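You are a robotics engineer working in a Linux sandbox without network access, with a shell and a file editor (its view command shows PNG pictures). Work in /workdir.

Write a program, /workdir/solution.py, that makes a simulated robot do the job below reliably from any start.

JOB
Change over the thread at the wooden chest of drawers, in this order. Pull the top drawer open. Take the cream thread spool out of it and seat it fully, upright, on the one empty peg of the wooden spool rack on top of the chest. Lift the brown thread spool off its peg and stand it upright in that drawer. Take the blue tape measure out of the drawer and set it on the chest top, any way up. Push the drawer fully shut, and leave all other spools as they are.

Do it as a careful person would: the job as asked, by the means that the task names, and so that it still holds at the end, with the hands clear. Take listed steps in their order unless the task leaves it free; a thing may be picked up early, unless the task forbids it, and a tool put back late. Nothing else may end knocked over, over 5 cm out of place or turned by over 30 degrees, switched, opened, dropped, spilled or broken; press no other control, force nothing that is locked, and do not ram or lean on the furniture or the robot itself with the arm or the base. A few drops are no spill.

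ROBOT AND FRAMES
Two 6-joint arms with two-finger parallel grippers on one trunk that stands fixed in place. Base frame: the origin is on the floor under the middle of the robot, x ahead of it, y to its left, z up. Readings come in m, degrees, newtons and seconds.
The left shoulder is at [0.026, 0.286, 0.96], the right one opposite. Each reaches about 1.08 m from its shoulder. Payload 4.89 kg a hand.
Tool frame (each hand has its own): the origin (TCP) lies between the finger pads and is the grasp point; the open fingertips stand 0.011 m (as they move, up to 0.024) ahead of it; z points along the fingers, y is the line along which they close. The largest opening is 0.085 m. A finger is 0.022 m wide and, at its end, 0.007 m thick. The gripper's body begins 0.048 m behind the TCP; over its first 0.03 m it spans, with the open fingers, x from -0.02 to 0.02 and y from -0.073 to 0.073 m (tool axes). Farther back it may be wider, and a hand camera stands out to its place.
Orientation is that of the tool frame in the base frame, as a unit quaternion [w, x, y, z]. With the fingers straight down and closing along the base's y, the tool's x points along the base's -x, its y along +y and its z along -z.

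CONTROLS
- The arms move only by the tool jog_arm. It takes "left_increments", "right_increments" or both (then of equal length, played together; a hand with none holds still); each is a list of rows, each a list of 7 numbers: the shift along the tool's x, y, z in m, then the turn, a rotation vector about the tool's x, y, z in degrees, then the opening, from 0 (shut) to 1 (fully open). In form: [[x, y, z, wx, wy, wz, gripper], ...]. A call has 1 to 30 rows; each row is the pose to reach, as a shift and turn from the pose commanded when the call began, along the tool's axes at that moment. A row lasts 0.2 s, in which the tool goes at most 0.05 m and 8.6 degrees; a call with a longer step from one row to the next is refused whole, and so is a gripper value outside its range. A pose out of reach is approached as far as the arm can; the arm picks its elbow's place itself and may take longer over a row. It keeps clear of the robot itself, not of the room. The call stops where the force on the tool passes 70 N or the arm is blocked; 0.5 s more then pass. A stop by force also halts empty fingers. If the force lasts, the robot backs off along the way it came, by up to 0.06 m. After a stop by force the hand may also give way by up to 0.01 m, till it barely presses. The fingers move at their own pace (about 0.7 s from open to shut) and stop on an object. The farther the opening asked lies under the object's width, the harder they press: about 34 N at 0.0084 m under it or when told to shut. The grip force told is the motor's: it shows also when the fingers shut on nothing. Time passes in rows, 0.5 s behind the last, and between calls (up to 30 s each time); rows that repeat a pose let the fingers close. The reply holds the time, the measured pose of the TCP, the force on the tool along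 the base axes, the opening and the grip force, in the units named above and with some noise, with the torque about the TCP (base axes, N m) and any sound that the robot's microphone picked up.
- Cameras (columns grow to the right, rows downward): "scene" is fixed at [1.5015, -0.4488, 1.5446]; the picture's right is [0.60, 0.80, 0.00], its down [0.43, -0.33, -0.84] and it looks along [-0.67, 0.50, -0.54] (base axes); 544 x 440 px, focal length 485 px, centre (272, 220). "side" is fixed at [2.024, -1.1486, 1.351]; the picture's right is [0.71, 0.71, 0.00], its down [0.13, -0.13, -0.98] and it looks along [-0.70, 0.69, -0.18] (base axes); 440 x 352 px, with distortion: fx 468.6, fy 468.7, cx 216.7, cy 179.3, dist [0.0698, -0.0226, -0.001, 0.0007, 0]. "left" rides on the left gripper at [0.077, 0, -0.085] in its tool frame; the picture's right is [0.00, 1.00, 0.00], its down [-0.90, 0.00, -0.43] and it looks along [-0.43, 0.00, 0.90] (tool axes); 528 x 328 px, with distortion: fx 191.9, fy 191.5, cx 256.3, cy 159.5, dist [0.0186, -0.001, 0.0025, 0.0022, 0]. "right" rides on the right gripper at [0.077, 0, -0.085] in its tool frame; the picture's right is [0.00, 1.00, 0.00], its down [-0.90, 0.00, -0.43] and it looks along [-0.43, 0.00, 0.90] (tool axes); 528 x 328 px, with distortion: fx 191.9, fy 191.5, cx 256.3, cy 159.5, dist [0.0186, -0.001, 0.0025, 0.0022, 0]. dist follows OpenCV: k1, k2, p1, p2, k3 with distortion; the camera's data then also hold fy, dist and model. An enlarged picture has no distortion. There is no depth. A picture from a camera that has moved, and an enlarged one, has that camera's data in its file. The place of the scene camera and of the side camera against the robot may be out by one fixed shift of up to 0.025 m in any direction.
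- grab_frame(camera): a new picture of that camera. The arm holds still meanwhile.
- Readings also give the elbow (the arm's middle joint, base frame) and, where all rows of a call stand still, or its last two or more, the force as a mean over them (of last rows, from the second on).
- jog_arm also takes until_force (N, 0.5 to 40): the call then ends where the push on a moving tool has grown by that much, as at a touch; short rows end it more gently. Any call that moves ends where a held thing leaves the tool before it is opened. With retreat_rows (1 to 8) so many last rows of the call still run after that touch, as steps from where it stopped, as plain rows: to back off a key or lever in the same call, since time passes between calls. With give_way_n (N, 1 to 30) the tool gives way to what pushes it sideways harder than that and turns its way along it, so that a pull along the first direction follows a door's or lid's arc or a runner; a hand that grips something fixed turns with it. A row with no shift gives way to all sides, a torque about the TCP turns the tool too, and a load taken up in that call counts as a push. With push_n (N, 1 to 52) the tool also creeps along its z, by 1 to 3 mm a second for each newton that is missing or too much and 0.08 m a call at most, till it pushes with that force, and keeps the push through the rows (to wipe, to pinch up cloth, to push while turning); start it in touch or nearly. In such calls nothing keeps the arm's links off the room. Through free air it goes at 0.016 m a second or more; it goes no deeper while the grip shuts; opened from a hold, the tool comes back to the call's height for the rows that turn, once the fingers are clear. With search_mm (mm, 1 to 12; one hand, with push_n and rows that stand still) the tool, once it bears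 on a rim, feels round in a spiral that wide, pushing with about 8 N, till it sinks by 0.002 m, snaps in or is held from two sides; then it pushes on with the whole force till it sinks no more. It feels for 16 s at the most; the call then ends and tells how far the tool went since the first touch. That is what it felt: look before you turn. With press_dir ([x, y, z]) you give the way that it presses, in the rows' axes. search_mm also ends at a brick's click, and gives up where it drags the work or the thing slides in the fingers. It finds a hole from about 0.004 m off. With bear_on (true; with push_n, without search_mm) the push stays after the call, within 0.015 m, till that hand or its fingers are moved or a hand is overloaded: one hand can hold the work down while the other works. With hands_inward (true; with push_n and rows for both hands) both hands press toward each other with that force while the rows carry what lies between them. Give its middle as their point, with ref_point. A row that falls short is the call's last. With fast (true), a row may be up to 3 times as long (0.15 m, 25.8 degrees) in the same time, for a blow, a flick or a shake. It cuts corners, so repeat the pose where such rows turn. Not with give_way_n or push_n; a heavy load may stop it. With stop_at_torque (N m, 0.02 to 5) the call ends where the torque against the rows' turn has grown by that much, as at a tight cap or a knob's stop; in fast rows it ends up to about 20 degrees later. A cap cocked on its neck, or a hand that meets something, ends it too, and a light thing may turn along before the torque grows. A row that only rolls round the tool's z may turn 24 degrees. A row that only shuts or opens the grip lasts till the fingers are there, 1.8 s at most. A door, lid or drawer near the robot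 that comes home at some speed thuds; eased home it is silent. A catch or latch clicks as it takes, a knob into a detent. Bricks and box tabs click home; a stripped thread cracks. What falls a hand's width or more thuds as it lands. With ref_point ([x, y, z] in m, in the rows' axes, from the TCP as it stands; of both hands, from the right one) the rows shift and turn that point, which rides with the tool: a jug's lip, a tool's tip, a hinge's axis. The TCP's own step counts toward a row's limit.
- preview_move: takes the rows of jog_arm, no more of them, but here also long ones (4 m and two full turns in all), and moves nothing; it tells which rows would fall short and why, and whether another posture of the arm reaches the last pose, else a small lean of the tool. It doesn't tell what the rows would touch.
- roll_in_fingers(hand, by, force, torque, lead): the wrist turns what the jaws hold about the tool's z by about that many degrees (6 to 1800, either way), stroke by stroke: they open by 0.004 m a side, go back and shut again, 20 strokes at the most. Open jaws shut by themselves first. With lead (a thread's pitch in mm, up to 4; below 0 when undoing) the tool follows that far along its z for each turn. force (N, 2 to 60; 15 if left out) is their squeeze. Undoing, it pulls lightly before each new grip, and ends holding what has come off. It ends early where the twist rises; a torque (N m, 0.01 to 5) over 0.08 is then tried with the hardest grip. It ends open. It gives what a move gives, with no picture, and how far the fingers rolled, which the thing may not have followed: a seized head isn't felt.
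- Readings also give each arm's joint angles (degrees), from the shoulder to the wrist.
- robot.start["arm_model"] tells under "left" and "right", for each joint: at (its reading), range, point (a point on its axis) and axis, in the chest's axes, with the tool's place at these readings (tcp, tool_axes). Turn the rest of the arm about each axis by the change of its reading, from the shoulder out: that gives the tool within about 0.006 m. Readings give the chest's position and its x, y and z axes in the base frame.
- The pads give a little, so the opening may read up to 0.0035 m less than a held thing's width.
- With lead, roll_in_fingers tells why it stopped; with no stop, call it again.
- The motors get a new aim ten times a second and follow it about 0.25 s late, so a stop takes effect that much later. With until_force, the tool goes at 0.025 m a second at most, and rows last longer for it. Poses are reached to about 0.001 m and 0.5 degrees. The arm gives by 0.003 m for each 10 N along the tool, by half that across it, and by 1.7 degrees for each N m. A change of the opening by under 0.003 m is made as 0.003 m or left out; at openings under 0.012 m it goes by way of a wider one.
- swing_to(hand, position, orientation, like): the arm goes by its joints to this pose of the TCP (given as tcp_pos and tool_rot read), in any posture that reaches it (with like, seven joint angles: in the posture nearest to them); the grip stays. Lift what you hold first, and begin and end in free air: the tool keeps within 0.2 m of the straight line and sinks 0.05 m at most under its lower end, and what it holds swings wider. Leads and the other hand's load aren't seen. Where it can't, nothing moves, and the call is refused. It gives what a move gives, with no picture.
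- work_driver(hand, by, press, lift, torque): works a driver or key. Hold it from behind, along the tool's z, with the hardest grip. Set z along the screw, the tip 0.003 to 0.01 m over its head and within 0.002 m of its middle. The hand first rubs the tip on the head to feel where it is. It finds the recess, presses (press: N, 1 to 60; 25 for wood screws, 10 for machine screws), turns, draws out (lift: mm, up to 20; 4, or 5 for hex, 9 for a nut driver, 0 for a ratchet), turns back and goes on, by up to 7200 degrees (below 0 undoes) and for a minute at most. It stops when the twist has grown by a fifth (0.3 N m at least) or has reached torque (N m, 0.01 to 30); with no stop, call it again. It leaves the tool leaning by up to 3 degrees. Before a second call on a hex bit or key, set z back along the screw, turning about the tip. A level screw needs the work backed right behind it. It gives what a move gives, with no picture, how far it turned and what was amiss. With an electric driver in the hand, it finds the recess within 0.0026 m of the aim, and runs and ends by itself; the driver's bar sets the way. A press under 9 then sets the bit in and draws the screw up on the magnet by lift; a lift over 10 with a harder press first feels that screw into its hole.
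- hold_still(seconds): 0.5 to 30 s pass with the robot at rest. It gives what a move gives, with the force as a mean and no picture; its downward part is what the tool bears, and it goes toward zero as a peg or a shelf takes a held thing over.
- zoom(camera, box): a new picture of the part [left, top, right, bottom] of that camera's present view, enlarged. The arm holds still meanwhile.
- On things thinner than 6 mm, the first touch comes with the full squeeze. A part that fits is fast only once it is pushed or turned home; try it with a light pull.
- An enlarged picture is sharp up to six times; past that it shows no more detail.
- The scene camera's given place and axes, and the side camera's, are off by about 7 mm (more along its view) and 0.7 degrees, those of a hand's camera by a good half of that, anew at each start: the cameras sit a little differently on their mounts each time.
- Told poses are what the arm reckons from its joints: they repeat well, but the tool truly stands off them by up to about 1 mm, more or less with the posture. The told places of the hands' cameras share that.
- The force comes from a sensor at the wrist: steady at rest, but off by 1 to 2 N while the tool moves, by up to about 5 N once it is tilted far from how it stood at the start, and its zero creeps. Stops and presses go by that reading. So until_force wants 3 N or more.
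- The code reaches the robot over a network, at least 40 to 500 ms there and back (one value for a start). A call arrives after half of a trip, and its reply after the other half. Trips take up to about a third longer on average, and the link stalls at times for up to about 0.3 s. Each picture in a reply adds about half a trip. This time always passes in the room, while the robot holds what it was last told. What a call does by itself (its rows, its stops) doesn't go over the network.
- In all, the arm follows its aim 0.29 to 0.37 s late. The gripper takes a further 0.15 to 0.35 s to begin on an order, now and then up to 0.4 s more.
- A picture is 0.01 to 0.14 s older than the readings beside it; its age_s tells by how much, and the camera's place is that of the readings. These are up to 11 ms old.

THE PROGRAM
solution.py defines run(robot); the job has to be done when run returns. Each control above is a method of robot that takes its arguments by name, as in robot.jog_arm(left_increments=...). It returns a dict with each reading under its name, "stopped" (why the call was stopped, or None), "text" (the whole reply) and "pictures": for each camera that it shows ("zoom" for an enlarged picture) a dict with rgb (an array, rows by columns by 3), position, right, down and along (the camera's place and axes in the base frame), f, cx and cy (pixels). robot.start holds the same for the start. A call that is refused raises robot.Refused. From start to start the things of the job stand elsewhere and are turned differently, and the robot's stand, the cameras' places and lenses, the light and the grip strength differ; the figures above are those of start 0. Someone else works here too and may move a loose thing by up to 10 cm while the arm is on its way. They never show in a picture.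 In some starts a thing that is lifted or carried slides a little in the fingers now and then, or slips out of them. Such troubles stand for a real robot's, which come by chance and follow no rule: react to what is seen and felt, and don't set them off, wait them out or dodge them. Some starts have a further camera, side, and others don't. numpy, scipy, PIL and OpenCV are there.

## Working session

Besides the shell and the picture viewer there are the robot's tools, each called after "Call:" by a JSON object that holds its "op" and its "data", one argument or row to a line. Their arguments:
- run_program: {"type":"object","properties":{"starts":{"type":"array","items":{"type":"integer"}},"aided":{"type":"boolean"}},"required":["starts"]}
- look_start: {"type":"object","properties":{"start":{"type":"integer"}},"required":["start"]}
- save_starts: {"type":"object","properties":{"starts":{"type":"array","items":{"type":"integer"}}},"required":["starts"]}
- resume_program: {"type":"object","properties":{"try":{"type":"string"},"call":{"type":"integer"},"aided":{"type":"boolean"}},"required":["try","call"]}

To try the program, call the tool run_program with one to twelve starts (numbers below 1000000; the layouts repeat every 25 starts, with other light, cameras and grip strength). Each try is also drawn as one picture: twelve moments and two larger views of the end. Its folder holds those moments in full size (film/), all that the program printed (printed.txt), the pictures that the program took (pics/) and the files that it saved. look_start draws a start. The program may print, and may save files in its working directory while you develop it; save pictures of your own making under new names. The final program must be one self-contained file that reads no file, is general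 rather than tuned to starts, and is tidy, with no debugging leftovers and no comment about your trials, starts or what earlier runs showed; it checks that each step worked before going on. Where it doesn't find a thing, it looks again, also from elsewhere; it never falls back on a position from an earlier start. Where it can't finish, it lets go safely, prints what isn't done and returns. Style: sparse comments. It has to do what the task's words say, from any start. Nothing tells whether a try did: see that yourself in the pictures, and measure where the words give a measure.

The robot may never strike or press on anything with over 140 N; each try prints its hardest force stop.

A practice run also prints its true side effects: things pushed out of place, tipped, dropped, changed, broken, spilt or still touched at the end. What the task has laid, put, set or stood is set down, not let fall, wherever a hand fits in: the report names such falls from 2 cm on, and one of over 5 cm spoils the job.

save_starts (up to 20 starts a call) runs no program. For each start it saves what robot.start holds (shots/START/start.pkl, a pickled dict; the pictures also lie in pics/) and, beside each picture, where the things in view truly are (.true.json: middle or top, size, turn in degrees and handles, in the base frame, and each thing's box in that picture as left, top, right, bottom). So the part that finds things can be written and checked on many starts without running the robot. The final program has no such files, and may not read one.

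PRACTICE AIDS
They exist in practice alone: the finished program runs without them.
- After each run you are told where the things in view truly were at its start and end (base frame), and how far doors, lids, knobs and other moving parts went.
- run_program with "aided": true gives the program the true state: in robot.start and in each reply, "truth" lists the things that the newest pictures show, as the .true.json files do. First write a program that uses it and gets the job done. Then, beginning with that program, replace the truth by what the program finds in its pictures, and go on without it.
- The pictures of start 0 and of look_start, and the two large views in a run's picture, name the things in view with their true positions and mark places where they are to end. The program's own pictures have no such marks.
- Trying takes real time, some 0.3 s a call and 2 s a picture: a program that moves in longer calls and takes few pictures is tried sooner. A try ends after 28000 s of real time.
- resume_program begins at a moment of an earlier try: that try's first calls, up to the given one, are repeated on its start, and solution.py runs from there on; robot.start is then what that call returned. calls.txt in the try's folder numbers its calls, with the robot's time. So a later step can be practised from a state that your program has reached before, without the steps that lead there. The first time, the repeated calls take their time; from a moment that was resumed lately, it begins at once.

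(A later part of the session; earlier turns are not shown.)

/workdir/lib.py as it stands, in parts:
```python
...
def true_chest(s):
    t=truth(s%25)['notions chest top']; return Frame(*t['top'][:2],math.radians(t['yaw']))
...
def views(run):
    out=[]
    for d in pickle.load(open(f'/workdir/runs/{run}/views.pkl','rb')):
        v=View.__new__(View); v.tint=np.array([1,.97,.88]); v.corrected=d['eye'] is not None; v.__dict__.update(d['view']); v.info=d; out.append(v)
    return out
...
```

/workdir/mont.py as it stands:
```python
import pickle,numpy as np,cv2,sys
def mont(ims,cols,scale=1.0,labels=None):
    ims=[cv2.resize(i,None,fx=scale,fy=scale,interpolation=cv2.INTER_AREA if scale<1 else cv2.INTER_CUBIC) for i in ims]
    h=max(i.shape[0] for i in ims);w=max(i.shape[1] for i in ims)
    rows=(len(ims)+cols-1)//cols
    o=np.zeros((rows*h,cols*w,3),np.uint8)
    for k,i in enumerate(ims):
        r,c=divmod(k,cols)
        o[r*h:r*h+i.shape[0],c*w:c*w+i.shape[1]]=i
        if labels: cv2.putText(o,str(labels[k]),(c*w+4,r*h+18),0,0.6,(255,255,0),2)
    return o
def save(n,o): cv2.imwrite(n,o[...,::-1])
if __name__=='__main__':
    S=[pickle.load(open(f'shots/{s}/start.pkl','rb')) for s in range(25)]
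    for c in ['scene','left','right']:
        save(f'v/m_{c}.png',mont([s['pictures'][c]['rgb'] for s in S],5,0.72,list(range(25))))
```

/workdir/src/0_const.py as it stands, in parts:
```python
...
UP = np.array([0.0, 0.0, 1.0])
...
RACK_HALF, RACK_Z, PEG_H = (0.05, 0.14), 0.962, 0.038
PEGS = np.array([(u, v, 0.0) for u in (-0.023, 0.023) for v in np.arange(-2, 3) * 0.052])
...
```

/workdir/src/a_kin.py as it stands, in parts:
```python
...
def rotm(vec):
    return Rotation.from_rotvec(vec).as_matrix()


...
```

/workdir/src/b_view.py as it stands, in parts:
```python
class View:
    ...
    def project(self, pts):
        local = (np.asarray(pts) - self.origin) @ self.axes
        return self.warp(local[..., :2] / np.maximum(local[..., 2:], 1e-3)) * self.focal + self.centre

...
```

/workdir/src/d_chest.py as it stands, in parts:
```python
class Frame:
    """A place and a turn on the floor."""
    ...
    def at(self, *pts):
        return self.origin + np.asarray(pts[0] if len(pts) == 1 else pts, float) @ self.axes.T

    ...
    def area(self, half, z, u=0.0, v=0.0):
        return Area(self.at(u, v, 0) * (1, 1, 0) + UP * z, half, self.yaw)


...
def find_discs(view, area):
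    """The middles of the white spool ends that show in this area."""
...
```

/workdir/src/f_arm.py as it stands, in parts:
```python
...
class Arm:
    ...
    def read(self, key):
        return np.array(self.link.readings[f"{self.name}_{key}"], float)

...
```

Call:
{"op": "run_program", "data": {
  "starts": [4,13,8,15,16,17,18,20,22,23],
  "aided": true
}}

```text
start 4: the program ran to its end; ended at 242 s after 90 calls; force stops 0; side effects: none; picture: runs/015_start4/film.png
truly, at the start (base frame, m): top notions chest drawer middle [0.797, 0.051, 0.81], slid to -0.0 (shut 0.0, open 0.343); free peg top [0.904, 0.33, 0.962], turned -135.0 degrees; thread spool middle [1.019, 0.151, 0.989], turned -135.0 degrees; notions chest top top [0.845, 0.004, 0.95], turned -135.0 degrees; measuring jug middle [0.704, -0.138, 1.022], turned -135.0 degrees; fabric offcut middle [0.847, 0.012, 0.951], its own corners [[1.019, -0.011, 0.95], [0.847, 0.175, 0.952], [0.692, 0.04, 0.951], [0.864, -0.145, 0.955]], 100% lying open
truly, at the end (base frame, m): top notions chest drawer middle [0.797, 0.051, 0.81], slid to 0.0 (shut 0.0, open 0.343); thread spool middle [0.906, 0.331, 0.989], turned -163.0 degrees; free peg top [0.905, 0.33, 0.962], turned -135.0 degrees; thread spool middle [0.808, -0.071, 0.796], turned 105.0 degrees; tape measure middle [0.834, 0.226, 0.983], turned -120.0 degrees; notions chest top top [0.845, 0.004, 0.95], turned -135.0 degrees; measuring jug middle [0.704, -0.138, 1.022], turned -135.0 degrees; fabric offcut middle [0.847, 0.012, 0.951], its own corners [[1.019, -0.011, 0.95], [0.847, 0.175, 0.952], [0.692, 0.04, 0.951], [0.864, -0.145, 0.955]], 100% lying open
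truly, parts that move: top notions chest drawer slides from 0 (shut) to 343 (open) mm: -0 at the start, -0 to 343 on the way, 0 at the end; second notions chest drawer slides from 0 (shut) to 343 (open) mm: 0 at the start, 0 to 0 on the way, 0 at the end
Done.

start 13: the program ran to its end; ended at 282 s after 101 calls; force stops 0; side effects: none; picture: runs/015_start13/film.png
truly, at the start (base frame, m): top notions chest drawer middle [1.0, 0.228, 0.81], slid to 0.0 (shut 0.0, open 0.343); free peg top [0.727, 0.106, 0.962], turned 0.0 degrees; thread spool middle [0.773, 0.314, 0.989], turned 0.0 degrees; notions chest top top [1.0, 0.295, 0.95], turned 0.0 degrees
truly, at the end (base frame, m): top notions chest drawer middle [1.0, 0.228, 0.81], slid to -0.0 (shut 0.0, open 0.343); thread spool middle [0.726, 0.105, 0.989], turned 96.0 degrees; free peg top [0.727, 0.106, 0.962], turned 0.0 degrees; thread spool middle [0.702, 0.222, 0.796], turned -64.0 degrees; tape measure middle [0.659, 0.13, 0.983], turned 90.0 degrees; notions chest top top [1.0, 0.295, 0.95], turned 0.0 degrees
truly, parts that move: top notions chest drawer slides from 0 (shut) to 343 (open) mm: 0 at the start, 0 to 343 on the way, -0 at the end; second notions chest drawer slides from 0 (shut) to 343 (open) mm: 0 at the start, 0 to 0 on the way, 0 at the end
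Done.

start 8: the program ran to its end; ended at 439 s after 189 calls; force stops 0; side effects: none; picture: runs/015_start8/film.png
truly, at the start (base frame, m): top notions chest drawer middle [1.0, 0.228, 0.81], slid to 0.0 (shut 0.0, open 0.343); free peg top [0.727, 0.106, 0.962], turned 0.0 degrees; thread spool middle [0.773, 0.314, 0.989], turned 0.0 degrees; notions chest top top [1.0, 0.295, 0.95], turned 0.0 degrees; thread spool middle [0.727, 0.21, 0.989], turned 0.0 degrees; thread spool middle [0.727, 0.262, 0.989], turned 0.0 degrees; thread spool middle [0.727, 0.158, 0.989], turned 0.0 degrees; thread spool middle [0.727, 0.314, 0.989], turned 0.0 degrees; thread spool middle [0.773, 0.21, 0.989], turned 0.0 degrees; thread spool middle [0.773, 0.262, 0.989], turned 0.0 degrees; spool rack middle [0.75, 0.21, 0.975], turned 0.0 degrees; thread spool middle [0.773, 0.158, 0.989], turned 0.0 degrees; thread spool middle [0.773, 0.106, 0.989], turned 0.0 degrees
truly, at the end (base frame, m): top notions chest drawer middle [1.0, 0.228, 0.81], slid to -0.0 (shut 0.0, open 0.343); thread spool middle [0.727, 0.106, 0.989], turned 115.0 degrees; free peg top [0.727, 0.106, 0.962], turned 0.0 degrees; thread spool middle [0.702, 0.301, 0.796], turned -144.0 degrees; tape measure middle [0.652, 0.131, 0.983], turned -120.0 degrees; notions chest top top [1.0, 0.295, 0.95], turned 0.0 degrees; thread spool middle [0.727, 0.21, 0.989], turned 0.0 degrees; thread spool middle [0.727, 0.262, 0.989], turned 0.0 degrees; thread spool middle [0.727, 0.158, 0.989], turned 0.0 degrees; thread spool middle [0.727, 0.314, 0.989], turned 0.0 degrees; thread spool middle [0.773, 0.21, 0.989], turned 0.0 degrees; thread spool middle [0.773, 0.262, 0.989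], turned 0.0 degrees; spool rack middle [0.75, 0.21, 0.975], turned 0.0 degrees; thread spool middle [0.773, 0.158, 0.989], turned 0.0 degrees; thread spool middle [0.773, 0.106, 0.989], turned 0.0 degrees
truly, parts that move: top notions chest drawer slides from 0 (shut) to 343 (open) mm: 0 at the start, 0 to 343 on the way, -0 at the end; second notions chest drawer slides from 0 (shut) to 343 (open) mm: 0 at the start, 0 to 0 on the way, 0 at the end
seat cream: the rack is not as it was
seat cream: the fingers missed it
Done.

start 15: the program ran to its end; ended at 260 s after 91 calls; force stops 0; side effects: none; picture: runs/015_start15/film.png
truly, at the start (base frame, m): top notions chest drawer middle [0.797, 0.051, 0.81], slid to 0.0 (shut 0.0, open 0.343); free peg top [0.904, 0.33, 0.962], turned -135.0 degrees; thread spool middle [1.019, 0.151, 0.989], turned -135.0 degrees; notions chest top top [0.845, 0.004, 0.95], turned -135.0 degrees; measuring jug middle [0.704, -0.138, 1.022], turned -135.0 degrees
truly, at the end (base frame, m): top notions chest drawer middle [0.797, 0.051, 0.81], slid to 0.0 (shut 0.0, open 0.343); thread spool middle [0.904, 0.33, 0.989], turned -113.0 degrees; free peg top [0.904, 0.33, 0.962], turned -135.0 degrees; thread spool middle [0.819, -0.059, 0.796], turned 99.0 degrees; tape measure middle [0.831, 0.225, 0.983], turned -120.0 degrees; notions chest top top [0.845, 0.004, 0.95], turned -135.0 degrees; measuring jug middle [0.704, -0.138, 1.022], turned -135.0 degrees
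truly, parts that move: top notions chest drawer slides from 0 (shut) to 343 (open) mm: 0 at the start, 0 to 343 on the way, 0 at the end; second notions chest drawer slides from 0 (shut) to 343 (open) mm: 0 at the start, 0 to 0 on the way, 0 at the end
Done.

start 16: the program ran to its end; ended at 388 s after 178 calls; force stops 0; side effects: none; picture: runs/015_start16/film.png
truly, at the start (base frame, m): top notions chest drawer middle [0.797, 0.051, 0.81], slid to -0.0 (shut 0.0, open 0.343); free peg top [0.904, 0.33, 0.962], turned -135.0 degrees; thread spool middle [1.019, 0.151, 0.989], turned -135.0 degrees; notions chest top top [0.845, 0.004, 0.95], turned -135.0 degrees; measuring jug middle [0.704, -0.138, 1.022], turned -135.0 degrees; fabric offcut middle [0.847, 0.012, 0.951], its own corners [[1.019, -0.011, 0.95], [0.847, 0.175, 0.952], [0.692, 0.04, 0.951], [0.864, -0.145, 0.955]], 100% lying open
truly, at the end (base frame, m): top notions chest drawer middle [0.797, 0.051, 0.81], slid to 0.0 (shut 0.0, open 0.343); thread spool middle [0.904, 0.328, 0.989], turned -109.0 degrees; free peg top [0.904, 0.328, 0.962], turned -135.0 degrees; thread spool middle [0.819, -0.057, 0.796], turned 100.0 degrees; tape measure middle [0.769, 0.191, 0.983], turned -30.0 degrees; notions chest top top [0.845, 0.004, 0.95], turned -135.0 degrees; measuring jug middle [0.704, -0.138, 1.022], turned -135.0 degrees; fabric offcut middle [0.847, 0.012, 0.951], its own corners [[1.019, -0.011, 0.95], [0.847, 0.175, 0.952], [0.692, 0.04, 0.951], [0.864, -0.145, 0.955]], 100% lying open
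truly, parts that move: top notions chest drawer slides from 0 (shut) to 343 (open) mm: -0 at the start, -0 to 343 on the way, 0 at the end; second notions chest drawer slides from 0 (shut) to 343 (open) mm: 0 at the start, 0 to 0 on the way, 0 at the end
seat cream: it is no longer where it was
seat cream: the rack is not as it was
Done.

start 17: the program ran to its end; ended at 343 s after 125 calls; force stops 0; side effects: none; picture: runs/015_start17/film.png
truly, at the start (base frame, m): top notions chest drawer middle [0.797, 0.051, 0.81], slid to 0.0 (shut 0.0, open 0.343); free peg top [0.904, 0.33, 0.962], turned -135.0 degrees; thread spool middle [1.019, 0.151, 0.989], turned -135.0 degrees; notions chest top top [0.845, 0.004, 0.95], turned -135.0 degrees; measuring jug middle [0.704, -0.138, 1.022], turned -135.0 degrees
truly, at the end (base frame, m): top notions chest drawer middle [0.797, 0.051, 0.81], slid to 0.0 (shut 0.0, open 0.343); thread spool middle [0.903, 0.331, 0.989], turned 19.0 degrees; free peg top [0.904, 0.33, 0.962], turned -135.0 degrees; thread spool middle [0.821, -0.055, 0.796], turned 105.0 degrees; tape measure middle [0.829, 0.221, 0.983], turned -74.0 degrees; notions chest top top [0.845, 0.004, 0.95], turned -135.0 degrees; measuring jug middle [0.704, -0.138, 1.022], turned -135.0 degrees
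truly, parts that move: top notions chest drawer slides from 0 (shut) to 343 (open) mm: 0 at the start, 0 to 343 on the way, 0 at the end; small spray bottle trigger turns from 0 (shut) to 20 (open) degrees: -0 at the start, -0 to -0 on the way, -0 at the end; second notions chest drawer slides from 0 (shut) to 343 (open) mm: 0 at the start, 0 to 0 on the way, 0 at the end
find chest: the spool rack was not found
find chest: the rack does not show a brown spool and one empty peg
find chest: the spool rack was not found
find chest: the rack does not show a brown spool and one empty peg
find chest: the rack does not show a brown spool and one empty peg
Done.

start 18: the program ran to its end; ended at 275 s after 105 calls; force stops 0; side effects: none; picture: runs/015_start18/film.png
truly, at the start (base frame, m): top notions chest drawer middle [0.9, 0.228, 0.81], slid to 0.0 (shut 0.0, open 0.343); free peg top [0.627, 0.106, 0.962], turned 0.0 degrees; thread spool middle [0.673, 0.314, 0.989], turned 0.0 degrees; notions chest top top [0.9, 0.295, 0.95], turned 0.0 degrees; thread spool middle [0.627, 0.158, 0.989], turned 0.0 degrees; thread spool middle [0.627, 0.21, 0.989], turned 0.0 degrees; thread spool middle [0.627, 0.262, 0.989], turned 0.0 degrees; thread spool middle [0.627, 0.314, 0.989], turned 0.0 degrees; thread spool middle [0.673, 0.158, 0.989], turned 0.0 degrees; thread spool middle [0.673, 0.21, 0.989], turned 0.0 degrees
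truly, at the end (base frame, m): top notions chest drawer middle [0.9, 0.228, 0.81], slid to 0.0 (shut 0.0, open 0.343); thread spool middle [0.627, 0.106, 0.989], turned -170.0 degrees; free peg top [0.627, 0.106, 0.962], turned 0.0 degrees; thread spool middle [0.641, 0.22, 0.796], turned -67.0 degrees; tape measure middle [0.761, 0.129, 0.983], turned 1.0 degrees; notions chest top top [0.9, 0.295, 0.95], turned 0.0 degrees; thread spool middle [0.627, 0.158, 0.989], turned 0.0 degrees; thread spool middle [0.627, 0.21, 0.989], turned 0.0 degrees; thread spool middle [0.627, 0.262, 0.989], turned 0.0 degrees; thread spool middle [0.627, 0.314, 0.989], turned 0.0 degrees; thread spool middle [0.673, 0.158, 0.989], turned 0.0 degrees; thread spool middle [0.673, 0.21, 0.989], turned 0.0 degrees
truly, parts that move: top notions chest drawer slides from 0 (shut) to 343 (open) mm: 0 at the start, 0 to 343 on the way, 0 at the end; second notions chest drawer slides from 0 (shut) to 343 (open) mm: 0 at the start, 0 to 0 on the way, 0 at the end
find chest: the spool rack was not found
Done.

start 20: the program ran to its end; ended at 266 s after 93 calls; force stops 0; side effects: none; picture: runs/015_start20/film.png
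truly, at the start (base frame, m): top notions chest drawer middle [0.797, 0.051, 0.81], slid to 0.0 (shut 0.0, open 0.343); free peg top [0.904, 0.33, 0.962], turned -135.0 degrees; thread spool middle [1.019, 0.151, 0.989], turned -135.0 degrees; notions chest top top [0.845, 0.004, 0.95], turned -135.0 degrees; measuring jug middle [0.704, -0.138, 1.022], turned -135.0 degrees
truly, at the end (base frame, m): top notions chest drawer middle [0.797, 0.051, 0.81], slid to 0.0 (shut 0.0, open 0.343); thread spool middle [0.904, 0.331, 0.989], turned -175.0 degrees; free peg top [0.904, 0.331, 0.962], turned -135.0 degrees; thread spool middle [0.821, -0.058, 0.796], turned 98.0 degrees; tape measure middle [0.835, 0.229, 0.983], turned -135.0 degrees; notions chest top top [0.845, 0.004, 0.95], turned -135.0 degrees; measuring jug middle [0.704, -0.138, 1.022], turned -135.0 degrees
truly, parts that move: top notions chest drawer slides from 0 (shut) to 343 (open) mm: 0 at the start, 0 to 343 on the way, 0 at the end; second notions chest drawer slides from 0 (shut) to 343 (open) mm: 0 at the start, 0 to 0 on the way, 0 at the end
Done.

start 22: the program ran to its end; ended at 252 s after 92 calls; force stops 0; side effects: none; picture: runs/015_start22/film.png
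truly, at the start (base frame, m): top notions chest drawer middle [0.797, 0.051, 0.81], slid to 0.0 (shut 0.0, open 0.343); free peg top [0.904, 0.33, 0.962], turned -135.0 degrees; thread spool middle [1.019, 0.151, 0.989], turned -135.0 degrees; notions chest top top [0.845, 0.004, 0.95], turned -135.0 degrees; measuring jug middle [0.704, -0.138, 1.022], turned -135.0 degrees
truly, at the end (base frame, m): top notions chest drawer middle [0.797, 0.051, 0.81], slid to 0.0 (shut 0.0, open 0.343); thread spool middle [0.906, 0.33, 0.989], turned 16.0 degrees; free peg top [0.904, 0.33, 0.962], turned -135.0 degrees; thread spool middle [0.82, -0.059, 0.796], turned 100.0 degrees; tape measure middle [0.834, 0.226, 0.983], turned -151.0 degrees; notions chest top top [0.845, 0.004, 0.95], turned -135.0 degrees; measuring jug middle [0.704, -0.138, 1.022], turned -135.0 degrees
truly, parts that move: top notions chest drawer slides from 0 (shut) to 343 (open) mm: 0 at the start, 0 to 343 on the way, 0 at the end; second notions chest drawer slides from 0 (shut) to 343 (open) mm: 0 at the start, 0 to 0 on the way, 0 at the end
Done.

start 23: the program ran to its end; ended at 282 s after 100 calls; force stops 0; side effects: none; picture: runs/015_start23/film.png
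truly, at the start (base frame, m): top notions chest drawer middle [0.9, 0.228, 0.81], slid to 0.0 (shut 0.0, open 0.343); free peg top [0.627, 0.106, 0.962], turned 0.0 degrees; thread spool middle [0.673, 0.314, 0.989], turned 0.0 degrees; notions chest top top [0.9, 0.295, 0.95], turned 0.0 degrees; thread spool middle [0.627, 0.158, 0.989], turned 0.0 degrees; thread spool middle [0.627, 0.21, 0.989], turned 0.0 degrees; thread spool middle [0.627, 0.262, 0.989], turned 0.0 degrees; thread spool middle [0.627, 0.314, 0.989], turned 0.0 degrees
truly, at the end (base frame, m): top notions chest drawer middle [0.9, 0.228, 0.81], slid to 0.0 (shut 0.0, open 0.343); thread spool middle [0.627, 0.105, 0.989], turned -94.0 degrees; free peg top [0.628, 0.106, 0.962], turned 0.0 degrees; thread spool middle [0.603, 0.179, 0.796], turned -5.0 degrees; tape measure middle [0.561, 0.126, 0.983], turned 12.0 degrees; notions chest top top [0.9, 0.295, 0.95], turned 0.0 degrees; thread spool middle [0.628, 0.158, 0.989], turned 0.0 degrees; thread spool middle [0.628, 0.21, 0.989], turned 0.0 degrees; thread spool middle [0.627, 0.262, 0.989], turned 0.0 degrees; thread spool middle [0.627, 0.314, 0.989], turned 0.0 degrees
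truly, parts that move: top notions chest drawer slides from 0 (shut) to 343 (open) mm: 0 at the start, 0 to 343 on the way, 0 at the end; second notions chest drawer slides from 0 (shut) to 343 (open) mm: 0 at the start, 0 to 0 on the way, 0 at the end
Done.
```

```bash
cd /workdir && echo == 17; grep -vE " route | jog |tapefit" runs/015_start17/log.txt | cut -c1-170 | head -120; echo == 18;  grep -vE " route | jog |tapefit" runs/015_start18/log.txt | cut -c1-170 | head -14
```

```text
== 17
[1 0 9] rough F(0.8546,0.0538,225.00) F(0.9689,0.2750,225.42)
[1 0 9] vantage left [-0.   -0.4   1.45] 7.0464
[3 9 19]  view 0 192
[3 9 19] overview F(0.8360,0.0011,224.00) None
[3 9 19] TROUBLE the spool rack was not found
[4 9 24] rough F(0.8546,0.0538,225.00) F(0.9689,0.2750,225.42)
[4 9 24] vantage left [ 0.1667 -0.3667  1.45  ] 8.9634
[6 16 30]  view 1 192
[6 16 31] overview F(0.8369,0.0007,225.00) F(0.9593,0.2372,224.48)
[6 16 31] vantage left [-0.0473 -0.2908  1.262 ] 9.3108
[8 19 36]  view 2 192
[8 19 37] vantage left [-0.256  -0.3306  1.262 ] 9.1177
[10 22 41]  view 3 192
[10 22 42] calibrated left None
[10 22 42] vantage left [-0.4644 -0.3287  1.262 ] 9.0442
[12 25 46]  view 4 192
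[12 25 47] calibrated left [-0.0018 -0.0005 -0.0013  0.0005 -0.0008 -0.0035]
[12 25 47] rack F(0.9623,0.2405,224.87) [1.0215 0.9804 0.8879] 
    1: T([0.9418 0.2936 0.962 ],h0.0540,c[0.51 0.21 0.21])
    2: T([0.9786 0.2567 0.962 ],h0.0540,c[0.23 0.2  0.18])
    3: T([1.0153 0.22   0.962 ],h0.0540,c[0.3  0.36 0.27])
    4: T([1.0521 0.1833 0.962 ],h0.0540,c[0.48 0.45 0.44])
    5: T([0.8726 0.2979 0.962 ],h0.0540,c[0.77 0.56 0.23])
    6: T([0.9093 0.2612 0.962 ],h0.0540,c[0.84 0.78 0.73])
    7: T([0.946  0.2244 0.962 ],h0.0540,c[0.23 0.24 0.35])
    8: T([0.9828 0.1875 0.962 ],h0.0540,c[0.69 0.47 0.49])
    9: T([1.0196 0.1506 0.962 ],h0.0540,c[0.38 0.28 0.22])
[12 25 47] chest F(0.8434,0.0038,224.68) [122, 245]
[12 25 47] TROUBLE the rack does not show a brown spool and one empty peg
[13 25 54] rough F(0.5084,-0.3226,230.00) None
[14 36 62] vantage right [-0.     -0.0333  1.45  ] 7.6805
[16 39 67]  view 5 192
[16 39 68] overview F(0.6634,-0.2868,238.00) None
[16 39 68] TROUBLE the spool rack was not found
[17 39 73] rough F(0.8546,0.0538,225.00) F(0.9689,0.2750,225.42)
[18 47 79] vantage left [-0.1667 -0.3667  1.45  ] 8.6905
[20 52 87]  view 6 192
[20 52 87] overview F(0.8465,0.0094,226.00) F(0.9252,0.2775,224.93)
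[20 52 87] vantage left [-0.2474 -0.1296  1.262 ] 8.7939
[23 64 101]  view 7 192
[23 64 101] vantage left [-0.0438 -0.3835  1.262 ] 7.6025
[25 67 107]  view 8 192
[25 67 108] rack F(0.9603,0.2409,224.89) [1.0167 0.9746 0.8731] 
    0: T([0.9066 0.3217 0.962 ],h0.0540,c[0.96 0.94 0.89])
    1: T([0.9399 0.2938 0.962 ],h0.0540,c[0.48 0.24 0.22])
    2: T([0.9765 0.2571 0.962 ],h0.0540,c[0.29 0.25 0.22])
    3: T([1.013  0.2205 0.962 ],h0.0540,c[0.25 0.33 0.24])
    4: T([1.0496 0.1838 0.962 ],h0.0540,c[0.45 0.44 0.44])
    5: T([0.8709 0.2983 0.962 ],h0.0540,c[0.74 0.53 0.27])
    6: T([0.9075 0.2614 0.962 ],h0.0540,c[0.86 0.8  0.7 ])
    7: T([0.9441 0.2247 0.962 ],h0.0540,c[0.3  0.29 0.34])
    8: T([0.9805 0.1881 0.962 ],h0.0540,c[0.56 0.38 0.4 ])
    9: T([1.0172 0.1515 0.962 ],h0.0540,c[0.28 0.18 0.12])
[25 67 108] chest F(0.8426,0.0042,224.89) [87, 120]
[25 67 108] TROUBLE the rack does not show a brown spool and one empty peg
[26 67 113] rough F(0.8634,0.0449,225.00) F(0.9689,0.2750,225.42)
[26 67 113] vantage left [-0.   -0.2   1.45] 7.6474
[29 84 129]  view 9 192
[29 84 130] overview F(0.8457,0.0096,225.00) F(0.9622,0.2402,224.81)
[29 84 130] vantage left [ 0.0037 -0.3316  1.262 ] 7.9440
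[31 87 134]  view 10 192
[31 87 134] vantage left [-0.0379 -0.3315  1.262 ] 7.8452
[33 90 138]  view 11 192
[33 90 139] rack F(0.9616,0.2404,224.86) [1.0651 1.0208 0.9249] 
    1: T([0.9414 0.2932 0.962 ],h0.0540,c[0.42 0.18 0.17])
    2: T([0.9779 0.2565 0.962 ],h0.0540,c[0.22 0.19 0.16])
    3: T([1.0145 0.2199 0.962 ],h0.0540,c[0.28 0.33 0.23])
    4: T([1.051  0.1829 0.962 ],h0.0540,c[0.49 0.45 0.43])
    5: T([0.8722 0.2978 0.962 ],h0.0540,c[0.69 0.49 0.19])
    6: T([0.9088 0.2609 0.962 ],h0.0540,c[0.84 0.77 0.68])
    7: T([0.9455 0.2242 0.962 ],h0.0540,c[0.23 0.24 0.34])
    8: T([0.9819 0.1873 0.962 ],h0.0540,c[0.74 0.5  0.49])
    9: T([1.0185 0.1506 0.962 ],h0.0540,c[0.39 0.29 0.22])
[33 90 139] chest F(0.8437,0.0053,224.94) [125, 202]
[33 90 139] TROUBLE the rack does not show a brown spool and one empty peg
[34 90 145] rough F(0.8546,0.0538,225.00) F(0.9689,0.2750,225.43)
[34 90 145] vantage left [-0.3333 -0.4     1.45  ] 8.0542
[36 98 154]  view 12 192
[36 98 155] overview F(0.8465,0.0094,226.00) F(0.9623,0.2409,224.83)
[36 98 155] vantage left [-0.0386 -0.0818  1.262 ] 7.7096
[40 112 173]  view 13 192
[40 112 174] vantage left [-0.0428 -0.2901  1.262 ] 7.0251
[42 115 178]  view 14 192
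[42 115 178] rack F(0.9607,0.2413,224.92) [0.9392 0.8881 0.7991] 
    1: T([0.9404 0.2941 0.962 ],h0.0540,c[0.35 0.16 0.16])
    2: T([0.977  0.2575 0.962 ],h0.0540,c[0.17 0.14 0.12])
    3: T([1.0132 0.2207 0.962 ],h0.0540,c[0.2  0.24 0.16])
    4: T([1.0496 0.184  0.962 ],h0.0540,c[0.38 0.34 0.33])
    5: T([0.8714 0.2985 0.962 ],h0.0540,c[0.62 0.44 0.17])
    6: T([0.908  0.2618 0.962 ],h0.0540,c[0.78 0.71 0.66])
    7: T([0.9446 0.2251 0.962 ],h0.0540,c[0.22 0.23 0.35])
    8: T([0.9809 0.1884 0.962 ],h0.0540,c[0.7  0.47 0.47])
    9: T([1.0173 0.1517 0.962 ],h0.0540,c[0.35 0.23 0.15])
[42 115 178] chest F(0.8432,0.0048,224.93) [70, 129]
[42 115 179] knob [-2.4537    -inf    -inf    -inf] left -1 [ 0.      0.8192 -0.5736]
[47 131 196]  view 15 192
[47 131 196] knob offset -0.0013
[53 159 242] slid 0.3519
[55 164 247] vantage left [-0.     -0.3755  1.169 ] 5.7004
[58 170 255]  view 16 192
[59 170 256]  view 17 318
[60 170 257]  view 18 312
[60 170 257] hidden 14 182
[60 170 257] vantage left [-0.3135 -0.451   1.169 ] 7.9661
[62 174 263]  view 19 192
[63 174 264]  view 20 262
[64 174 266]  view 21 367
[64 174 266] hidden 3 182
[64 174 269] survey 
    T([0.4933 0.2158 0.769 ],h0.0452,c[0.32 0.42 0.41])
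    T([0.705  0.4265 0.769 ],h0.0434,c[0.6  0.35 0.26])
    T([0.6341 0.3561 0.769 ],h0.0440,c[0.37 0.31 0.41])
    T([0.5637 0.2859 0.769 ],h0.0447,c[0.68 0.57 0.21])
    T([0.8255 0.3888 0.769 ],h0.0545,c[0.67 0.62 0.52])
    T([0.4227 0.1457 0.769 ],h0.0452,c[0.64 0.42 0.48])
    T([0.7762 0.4954 0.769 ],h0.0670,yaw165.3)
[64 174 273] plan -10.3750 left -15 [0.0036 0.     0.0185] [-0.0888  0.2431 -0.9659] False
[67 188 288]  view 22 432
[67 188 288] again T([0.8255 0.3888 0.769 ],h0.0540,c[0.75 0.69 0.55]) T([0.8251 0.3886 0.769 ],h0.0540,c[0.75 0.69 0.55])
[68 188 289]  view 23 294
== 18
[1 0 8] rough F(0.9454,0.2689,0.00) F(0.6903,0.1786,-0.09)
[1 0 8] vantage left [-0.3333 -0.2     1.45  ] 4.6144
[4 12 20]  view 0 192
[4 12 20] overview F(0.8958,0.2947,-1.00) None
[4 12 20] TROUBLE the spool rack was not found
[5 12 27] rough F(0.9454,0.2689,0.00) F(0.6902,0.1785,-0.07)
[5 12 27] vantage left [-0.3333  0.      1.45  ] 6.9399
[7 19 34]  view 1 192
[7 19 35] overview F(0.8954,0.2939,0.00) F(0.6521,0.2590,-0.18)
[7 19 35] vantage left [-0.2433 -0.0349  1.262 ] 9.9140
[9 25 43]  view 2 192
[9 25 43] vantage left [-0.4933 -0.0341  1.262 ] 8.2735
[12 33 53]  view 3 192
[12 33 53] calibrated left None
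```

```bash
cd /workdir && for s in 8 16; do echo == $s; grep -vE " route | jog |tapefit|vantage|^    [0-9]:|hidden" runs/015_start$s/log.txt | cut -c1-190 | sed -n '/slid/,/seated/p' | grep -v "^    T.*h0.04"; done
```

```text
== 8
[21 71 108] slid 0.3465
[26 80 123]  view 5 192
[28 83 128]  view 6 192
[28 83 128] calibrated right None
[30 86 133]  view 7 192
[30 86 134] calibrated right [-0.0007 -0.0021 -0.0023  0.0038  0.0049  0.0012]
[30 86 134] rack F(0.7497,0.2109,0.02) [0.9441 0.8997 0.8139] 
[32 90 140]  view 8 192
[33 90 141]  view 9 261
[34 90 142]  view 10 363
[36 94 146]  view 11 192
[37 94 147]  view 12 252
[38 94 148]  view 13 303
[38 94 151] survey 
    T([ 0.8931 -0.058   0.769 ],h0.0550,c[0.55 0.52 0.44])
    T([ 0.7456 -0.1636  0.769 ],h0.0670,yaw193.0)
[38 94 157] plan -9.5555 right 10 [-0.0024  0.      0.0188] [ 0.0154  0.173  -0.9848] False
[41 107 171]  view 14 617
[41 107 171] again T([ 0.8931 -0.058   0.769 ],h0.0540,c[0.75 0.69 0.55]) T([ 0.8926 -0.0578  0.769 ],h0.0540,c[0.75 0.69 0.55])
[42 107 172]  view 15 324
[45 114 183] gripped 0.0289 [0.  0.3 0.9] [ 0.0005 -0.0002  0.0001]
[46 117 188] bring [-0.273  -0.1875  0.962 ] -5.2334 [ 0.133   0.1116 -0.9848]
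[48 121 197]  view 16 192
[48 121 197] rack again F(0.7497,0.2109,0.02) F(0.7505,0.2110,0.08) [-1 -1  5  1  6  2  7  3]
[48 121 197] TROUBLE the rack is not as it was
[52 128 208]  view 17 192
[54 131 215]  view 18 192
[54 131 215] rack F(0.7500,0.2111,0.07) [0.9441 0.8939 0.8139] 
[56 135 222]  view 19 192
[57 135 223]  view 20 244
[58 135 224]  view 21 336
[60 140 231]  view 22 192
[61 140 232]  view 23 317
[62 140 233]  view 24 314
[62 140 236] survey 
    T([ 0.7448 -0.1621  0.769 ],h0.0670,yaw11.9)
[62 140 236] bring [-0.34  -0.165  0.95 ] 6.1893 [-0.1677  0.0449 -0.9848]
[65 152 251] lowered [-0.0001  0.0003 -0.0003] [-0.7  0.4  1.2]
[68 156 255]  view 25 408
[68 156 255] placed T([0.6597 0.1293 0.95  ],h0.0540,c[0.75 0.69 0.55]) T([0.6592 0.1291 0.95  ],h0.0540,c[0.75 0.69 0.55])
[71 162 261]  view 26 192
[72 162 263]  view 27 192
[72 162 264] rack F(0.7495,0.2104,0.09) [0.915  0.8708 0.7917] 
[74 166 269]  view 28 192
[75 166 269]  view 29 317
[76 166 270]  view 30 308
[79 175 279]  view 31 192
[80 175 280]  view 32 339
[81 175 281]  view 33 334
[81 175 285] survey 
    T([ 1.1029 -0.1035  0.769 ],h0.0397,c[0.15 0.29 0.29])
    T([ 1.2049 -0.1033  0.769 ],h0.0385,c[0.49 0.31 0.36])
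    T([ 0.7454 -0.1653  0.769 ],h0.0670,yaw194.2)
[81 175 286] lyingfit -0.0150 [ 1.0288 -0.2298  1.3087] [0.     0.0179 0.0084 0.0048]
[85 194 302]  view 34 192
[86 194 303]  view 35 307
[87 194 304]  view 36 533
[89 197 308]  view 37 192
[90 197 309]  view 38 288
[91 197 310]  view 39 440
[93 201 315]  view 40 192
[94 201 316]  view 41 206
[95 201 318]  view 42 318
[95 201 320] survey 
    T([0.6598 0.1299 0.95  ],h0.0543,c[0.61 0.52 0.38])
[95 201 330] plan -8.4443 left 0 [0.    0.    0.019] [ 0.  0. -1.] False
[98 218 346]  view 43 385
[98 218 346] again T([0.6598 0.1299 0.95  ],h0.0540,c[0.75 0.69 0.55]) T([0.6596 0.1298 0.95  ],h0.0540,c[0.75 0.69 0.55])
[101 224 352] gripped 0.0168 [-0.1  0.1 -0.5] [-0.0005 -0.0002  0.0004]
[101 224 352] TROUBLE the fingers missed it
[106 232 361]  view 44 192
[108 235 366]  view 45 192
[108 235 367] rack F(0.7498,0.2101,-0.01) [0.6923 0.669  0.6067] 
[112 248 382]  view 46 192
[113 248 383]  view 47 258
[114 248 384]  view 48 324
[116 252 388]  view 49 192
[117 252 389]  view 50 248
[118 252 390]  view 51 357
[118 252 393] survey 
    T([ 0.7452 -0.1635  0.769 ],h0.0670,yaw192.2)
[118 252 394] lyingfit 0.0026 [ 1.3637 -0.2514  0.9338] [0.0001 0.0398 0.     0.0032]
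[122 270 414]  view 52 192
[123 270 415]  view 53 235
[124 270 417]  view 54 377
[126 273 421]  view 55 192
[127 273 422]  view 56 358
[128 273 423]  view 57 370
[128 273 424] survey 
[128 273 432] plan -8.1797 left 0 [0.    0.    0.019] [ 0.  0. -1.] False
[131 287 447]  view 58 415
[131 287 447] again T([0.6307 0.1837 0.95  ],h0.0540,c[0.75 0.69 0.55]) T([0.6313 0.1823 0.95  ],h0.0540,c[0.75 0.69 0.55])
[134 294 453] gripped 0.0281 [-0.1  0.8 -0.4] [0.     0.0001 0.0002]
[135 296 456] bring [-0.273  -0.1884  0.962 ] -4.0638 [ 0.  0. -1.]
[137 299 461]  view 59 192
[137 299 462] rack again F(0.7498,0.2101,-0.01) F(0.7498,0.2100,-0.01) [-1  5  1  6  2]
[140 307 476] lowered [-0.0002 -0.0009  0.0001] [ 0.1  0.8 -0.3]
[146 324 500]  view 60 192
[147 324 502]  view 61 192
[147 324 503] rack F(0.7497,0.2104,0.01) [0.7165 0.6805 0.6067] 
[147 324 503] seated [-0.0001  0.0001 -0.    ]
[186 431 664] slid -0.0072
== 16
[18 49 91] slid 0.3449
[23 59 104]  view 5 192
[24 59 105]  view 6 318
[25 59 106]  view 7 312
[27 63 111]  view 8 192
[28 63 112]  view 9 261
[29 63 113]  view 10 363
[29 63 117] survey 
    T([0.7943 0.378  0.769 ],h0.0670,yaw-11.0)
[29 63 118] lyingfit -0.0128 [0.2013 0.1339 4.812 ] [0.0018 0.0064 0.     0.0029]
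[31 71 129]  view 11 192
[32 71 130]  view 12 229
[33 71 130]  view 13 293
[35 74 135]  view 14 192
[36 74 136]  view 15 312
[37 74 137]  view 16 307
[37 74 138] survey 
[37 74 141] plan -26.9560 left 40 [-0.0129  0.      0.0273] [ 0.6211  0.1656 -0.766 ] False
[40 82 151]  view 17 359
[40 82 151] again T([ 0.5469 -0.0659  0.95  ],h0.0540,c[0.75 0.69 0.55]) None
[40 82 151] TROUBLE it is no longer where it was
[43 88 159]  view 18 192
[45 90 163]  view 19 192
[45 90 164] rack F(0.9606,0.2435,225.09) [0.8521 0.8189 0.7547] 
[48 99 177]  view 20 192
[49 99 177]  view 21 331
[50 99 178]  view 22 333
[52 102 182]  view 23 192
[53 102 183]  view 24 339
[54 102 184]  view 25 345
[56 105 188]  view 26 192
[57 105 188]  view 27 331
[58 105 189]  view 28 330
[60 107 192]  view 29 192
[61 107 193]  view 30 329
[62 107 194]  view 31 333
[62 107 201] survey 
    T([0.6223 0.4432 0.769 ],h0.0570,c[0.63 0.59 0.47])
    T([0.7967 0.3729 0.769 ],h0.0670,yaw167.9)
[62 107 211] plan -9.7617 left -10 [0.0024 0.     0.0188] [-0.0998 -0.1421 -0.9848] False
[65 126 228]  view 32 500
[65 126 228] again T([0.6223 0.4432 0.769 ],h0.0540,c[0.75 0.69 0.55]) T([0.6209 0.4501 0.769 ],h0.0540,c[0.75 0.69 0.55])
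[65 126 234] plan -9.9629 left -10 [0.0024 0.     0.0188] [-0.0002 -0.1736 -0.9848] False
[67 135 243]  view 33 431
[67 135 243] again T([0.6209 0.4501 0.769 ],h0.0540,c[0.75 0.69 0.55]) T([0.6186 0.4495 0.769 ],h0.0540,c[0.75 0.69 0.55])
[68 135 244]  view 34 277
[71 141 252] gripped 0.0288 [0.1 0.6 0.8] [0.0004 0.     0.0001]
[72 144 256] bring [-0.2735 -0.188   0.962 ] -4.8625 [-0.1422  0.0996 -0.9848]
[74 150 265]  view 35 192
[74 150 265] rack again F(0.9606,0.2435,225.09) F(0.9697,0.2376,224.77) [ 5  6  2  7  3  8 -1 -1]
[74 150 265] TROUBLE the rack is not as it was
[78 158 279]  view 36 192
[80 160 283]  view 37 192
[80 160 284] rack F(0.9604,0.2437,225.09) [0.8569 0.8189 0.7547] 
[82 164 290]  view 38 192
[83 164 291]  view 39 250
[84 164 292]  view 40 303
[86 168 298]  view 41 192
[87 168 299]  view 42 303
[88 168 300]  view 43 253
[88 168 305] survey 
    T([0.7934 0.3775 0.769 ],h0.0670,yaw169.8)
[88 168 305] bring [-0.15  -0.165  0.95 ] 5.2614 [-0.1504  0.0868 -0.9848]
[91 182 321] lowered [-0.      0.0004 -0.0003] [ 0.  -0.7  0.7]
[94 186 326]  view 44 375
[94 186 326] placed T([0.8323 0.2296 0.95  ],h0.0540,c[0.75 0.69 0.55]) T([0.8346 0.229  0.95  ],h0.0540,c[0.75 0.69 0.55])
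[97 193 333]  view 45 192
[98 193 335]  view 46 192
[98 193 335] rack F(0.9611,0.2434,225.12) [0.8569 0.8218 0.7547] 
[100 197 340]  view 47 192
[101 197 341]  view 48 315
[102 197 342]  view 49 313
[104 201 346]  view 50 192
[105 201 347]  view 51 251
[106 201 348]  view 52 329
[106 201 353] survey 
    T([0.793  0.3772 0.769 ],h0.0670,yaw167.7)
[106 201 354] lyingfit -0.0148 [0.5837 0.3044 6.682 ] [0.1087 0.0096 0.0103 0.0069]
[108 212 364]  view 53 192
[109 212 365]  view 54 274
[110 212 366]  view 55 338
[112 216 371]  view 56 192
[113 216 372]  view 57 346
[114 216 373]  view 58 334
[114 216 374] survey 
[114 216 382] plan -9.0180 left -5 [0.0012 0.     0.0189] [-0.0668 -0.0559 -0.9962] False
[117 228 395]  view 59 420
[117 228 395] again T([0.8303 0.2345 0.95  ],h0.0540,c[0.75 0.69 0.55]) T([0.831  0.2332 0.95  ],h0.0540,c[0.75 0.69 0.55])
[120 234 401] gripped 0.0285 [0.  0.4 0.4] [0.0002 0.0009 0.    ]
[121 236 404] bring [-0.2736 -0.1876  0.962 ] -4.1411 [-0.0668  0.056  -0.9962]
[123 240 410]  view 60 192
[123 240 410] rack again F(0.9611,0.2434,225.12) F(0.9683,0.2371,225.14) [5 6 7 8 9]
[126 245 418] lowered [-0.0003 -0.0005  0.0379] [-0.6  0.2  0. ]
[127 254 445] feel clock: 253.8
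left_tcp_pos: [0.9083, 0.3275, 1.0082]
left_tool_rot: [0.039, -0.041, 0.998, 0.01]
left_contact_force: [-0.1, 0.6, 0.7]
left_mean force: [-0.22, 0.75, 3.3]
left_ft_torque: [-0.07, -0.04, 0.0]
left_finger_gap: 0.0276
left_finger_force: 24.5
left_joint angles: [-2.5, 51.6, 0.0, 35.7, 91.8, 91.1, 2.2]
left_elbow: [0.3932, 0.427, 1.2237]
right_tcp_pos: [0.4692, -0.0666, 1.1723]
right_tool_rot: [0.001, 0.0, 1.0, 0.001]
right_contact_force: [0.1, -0.3, -0.9]
right_mean force: [0.26, -0.22, -0.7]
right_ft_torque: [0.04, 0.03, 0.02]
right_finger_gap: 0.0852
right_finger_force: 0.1
right_joint angles: [26.5, 4.4, 0.0, 81.2, 85.7, 90.0, 26.5]
right_elbow: [0.0861, -0.3989, 1.384]
left joints allow a turn about the tool's z of: [170.0, -170.0]
the left tool went since the first touch: [-0.0027, 0.0007, -0.0377]
chest position: [0.0001, 0.0002, 0.9598]
chest axes: [[1.0, 0.0, 0.0], [0.0, 1.0, 0.0], [0.0, 0.0, 1.0]]
stopped in row 10 (left hand): it sank and bears again, or is held from two sides; the commanded pose is now the measured one
[127 254 445] felt [-0.0029  0.0006  0.0003]
[132 264 459]  view 61 192
[133 264 460]  view 62 192
[133 264 461] rack F(0.9611,0.2415,225.47) [0.8811 0.8478 0.7769] 
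[133 264 461] seated [-0.0002 -0.0002  0.    ]
[175 379 644] slid -0.0038
```

```bash
cd /workdir && grep -vE " route | jog |tapefit" runs/015_start16/log.txt | cut -c1-150 | head -48; grep -h calibrated runs/01[345]*/log.txt | grep -v None | cut -d']' -f2- 
```

```text
[1 0 9] rough F(0.8702,-0.0189,225.00) F(0.9786,0.2234,225.27)
[1 0 9] vantage left [-0.   -0.4   1.45] 7.0331
[3 9 20]  view 0 192
[3 9 20] overview F(0.8437,0.0076,225.00) F(0.9610,0.2472,225.25)
[3 9 20] vantage left [-0.0429 -0.3356  1.262 ] 9.2376
[5 12 24]  view 1 192
[5 12 24] vantage left [-0.2512 -0.3366  1.262 ] 9.1912
[7 15 28]  view 2 192
[7 15 29] calibrated left None
[7 15 29] vantage left [-0.4596 -0.3375  1.262 ] 9.0443
[9 18 32]  view 3 192
[9 18 35] calibrated left [-0.0001  0.0012  0.0027  0.0043  0.0032  0.0041]
[9 18 36] rack F(0.9607,0.2431,225.08) [0.886  0.8478 0.7769] 
    1: T([0.9403 0.2962 0.962 ],h0.0540,c[0.39 0.14 0.16])
    2: T([0.9771 0.2593 0.962 ],h0.0540,c[0.14 0.12 0.1 ])
    3: T([1.0139 0.2227 0.962 ],h0.0540,c[0.21 0.28 0.2 ])
    4: T([1.0507 0.1858 0.962 ],h0.0540,c[0.4  0.39 0.39])
    5: T([0.8709 0.3003 0.962 ],h0.0540,c[0.6  0.45 0.18])
    6: T([0.9077 0.2636 0.962 ],h0.0540,c[0.67 0.64 0.61])
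    7: T([0.9447 0.2267 0.962 ],h0.0540,c[0.15 0.17 0.29])
    8: T([0.9814 0.1899 0.962 ],h0.0540,c[0.57 0.41 0.42])
    9: T([1.0183 0.1533 0.962 ],h0.0540,c[0.3  0.22 0.15])
[9 18 36] chest F(0.8432,0.0069,225.07) [152, 290]
[9 18 37] knob [-2.4537    -inf    -inf    -inf] left -1 [-0.      0.8192 -0.5736]
[12 24 44]  view 4 192
[12 24 44] knob offset 0.0002
[18 49 91] slid 0.3449
[20 53 96] vantage left [ 0.     -0.3755  1.169 ] 5.7127
[23 59 104]  view 5 192
[24 59 105]  view 6 318
[25 59 106]  view 7 312
[25 59 106] hidden 18 182
[25 59 106] vantage left [-0.3135 -0.4455  1.169 ] 7.9317
[27 63 111]  view 8 192
[28 63 112]  view 9 261
[29 63 113]  view 10 363
[29 63 113] hidden 3 182
[29 63 117] survey 
    T([0.7045 0.4304 0.769 ],h0.0432,c[0.56 0.34 0.24])
    T([0.6336 0.3592 0.769 ],h0.0423,c[0.34 0.29 0.39])
    T([0.5626 0.2879 0.769 ],h0.0416,c[0.65 0.54 0.19])
    T([0.4914 0.2164 0.769 ],h0.0413,c[0.29 0.4  0.39])
    T([0.4202 0.1444 0.769 ],h0.0405,c[0.62 0.4  0.45])
    T([0.7943 0.378  0.769 ],h0.0670,yaw-11.0)
[29 63 118] lyingfit -0.0128 [0.2013 0.1339 4.812 ] [0.0018 0.0064 0.     0.0029]
[29 63 118] vantage left [-0.1625 -0.195   1.35  ] 7.8381
[31 71 129]  view 11 192
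[32 71 130]  view 12 229
 calibrated left [ 0.0017 -0.0001 -0.0007 -0.0026  0.0053 -0.0011]
 calibrated left [-0.0001  0.0022  0.0046  0.0015 -0.0024  0.0013]
 calibrated left [-0.0006 -0.0005  0.0061 -0.0056 -0.0032  0.0031]
 calibrated right [ 0.0014 -0.0022  0.0014 -0.0038 -0.003  -0.0011]
 calibrated left [-0.      0.0011  0.0023 -0.0004  0.0101 -0.0009]
 calibrated left [ 0.0005  0.0019  0.0035 -0.0013 -0.001  -0.0065]
 calibrated right [-0.0005 -0.0004  0.     -0.0055 -0.0034 -0.0003]
 calibrated left [0.0008 0.0039 0.0032 0.0043 0.0025 0.0016]
 calibrated left [-0.      0.0035  0.0076  0.0014  0.0028  0.0023]
 calibrated left [-0.0025 -0.0005  0.0037  0.0004  0.0038 -0.0051]
 calibrated left [ 0.0002 -0.0015  0.0004  0.0025  0.0029  0.0033]
 calibrated right [ 0.0006  0.0022  0.0066 -0.0023 -0.0004  0.0049]
 calibrated left [0.0001 0.0002 0.0017 0.0044 0.0044 0.0005]
 calibrated left [-0.0004 -0.0004  0.0062 -0.0054 -0.0042  0.0042]
 calibrated right [ 0.0008 -0.0022  0.0012 -0.0039 -0.0027  0.0001]
 calibrated left [ 0.002   0.002  -0.0021  0.0056 -0.0028 -0.0011]
 calibrated left [ 0.0025 -0.0015  0.0038  0.0022  0.0005  0.0015]
 calibrated left [-0.0012 -0.0026 -0.0031 -0.0002  0.0049 -0.0014]
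 calibrated left [-0.0034  0.004  -0.0055 -0.0036  0.0014 -0.0016]
 calibrated right [-0.0034 -0.002   0.0066 -0.0076 -0.0036 -0.0054]
 calibrated left [-0.0008  0.0019  0.0079  0.0008  0.0019  0.0002]
 calibrated left [-0.0004 -0.0006  0.0061 -0.0064 -0.004   0.0032]
 calibrated right [ 0.001  -0.0022  0.0008 -0.0047 -0.003   0.0028]
 calibrated left [ 0.0006 -0.0023  0.0002  0.0023 -0.0058  0.0011]
 calibrated left [-0.0001  0.0012  0.0027  0.0043  0.0032  0.0041]
 calibrated left [-0.0018 -0.0005 -0.0013  0.0005 -0.0008 -0.0035]
 calibrated left [-0.0015  0.0011  0.007  -0.0001 -0.0023 -0.0036]
 calibrated right [-0.0014  0.0005  0.005  -0.0017 -0.0033  0.0012]
 calibrated left [ 0.0012 -0.0001  0.0039  0.0101 -0.0049  0.0016]
 calibrated left [-0.      0.0005  0.0009  0.0096  0.0024  0.0045]
 calibrated left [-0.0001  0.0008  0.0001 -0.0015  0.0033 -0.0007]
 calibrated right [ 0.0012  0.0003 -0.0027  0.004   0.0061 -0.0002]
 calibrated left [-0.0007 -0.0031 -0.0031 -0.0011  0.0047 -0.0017]
 calibrated left [-0.0008 -0.0002  0.0055  0.0043  0.0026  0.0054]
 calibrated right [-0.0007 -0.0021 -0.0023  0.0038  0.0049  0.0012]
```

```bash
cd /workdir && cat > t31.py <<'E'
from lib import *
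import re,os,sys
def raw(v):
    if v.info['eye'] is None: return v
    e=v.info['eye']; w=copy.copy(v); w.axes=v.axes@rotm(e[3:]).T; w.origin=v.origin-w.axes@e[:3]; return w
def obs(run):
    s=int(run.split('start')[1]); ch=true_chest(s); rack=Frame(*ch.at(-.25,-.085,0)[:2],ch.yaw)
    V=views(run); L=open(f'runs/{run}/log.txt').read().splitlines()
    n=next((i for i,l in enumerate(L) if 'lowered' in l),len(L)); last=max(int(l.split(' view ')[1].split()[0]) for l in L[:n] if ' view ' in l)
    O=[]
    for k,v in enumerate(V[:last+1]):
        w=raw(v); P=[rack.at(PEGS[1:]+UP*1.016)]; A=[rack.area(np.add(RACK_HALF,.02),1.016)]
        if v.info['out']>.3:
            P.append(ch.at([(u,-.056-.343,.812) for u in np.arange(-2,3)*.1])); A.append(ch.area((.25,.03),.812,v=-.399))
        for kind,(p,a) in enumerate(zip(P,A)):
            d=find_discs(w,a)
            if not len(d): continue
            m=np.linalg.norm(d[:,None]-p,axis=2); ok=m.min(1)<.013
            if ok.any(): O.append((k,v.info['arm'],w,w.project(d[ok]),p[m.argmin(1)[ok]],kind,v.info['pos'],v.info['rot'],v.info['eye']))
    return O
if __name__=='__main__':
    out={}
    for run in sorted(glob.glob('runs/01[45]_*')):
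        run=os.path.basename(run); out[run]=[(o[0],o[1],{k:x for k,x in o[2].__dict__.items() if k not in('rgb','clear','info')},*o[3:]) for o in obs(run)]; print(run,len(out[run]),flush=True)
    pickle.dump(out,open('v/obs.pkl','wb'))
E
time python3 t31.py
```

```text
014_start0 17
014_start1 14
014_start13 20
014_start2 13
014_start3 14
014_start4 13
014_start5 19
014_start7 12
015_start13 20
015_start15 11
015_start16 44
015_start17 22
015_start18 19
015_start20 13
015_start22 13
015_start23 18
015_start4 13
015_start8 32
real	0m46.554s
user	0m43.476s
sys	0m3.067s
```

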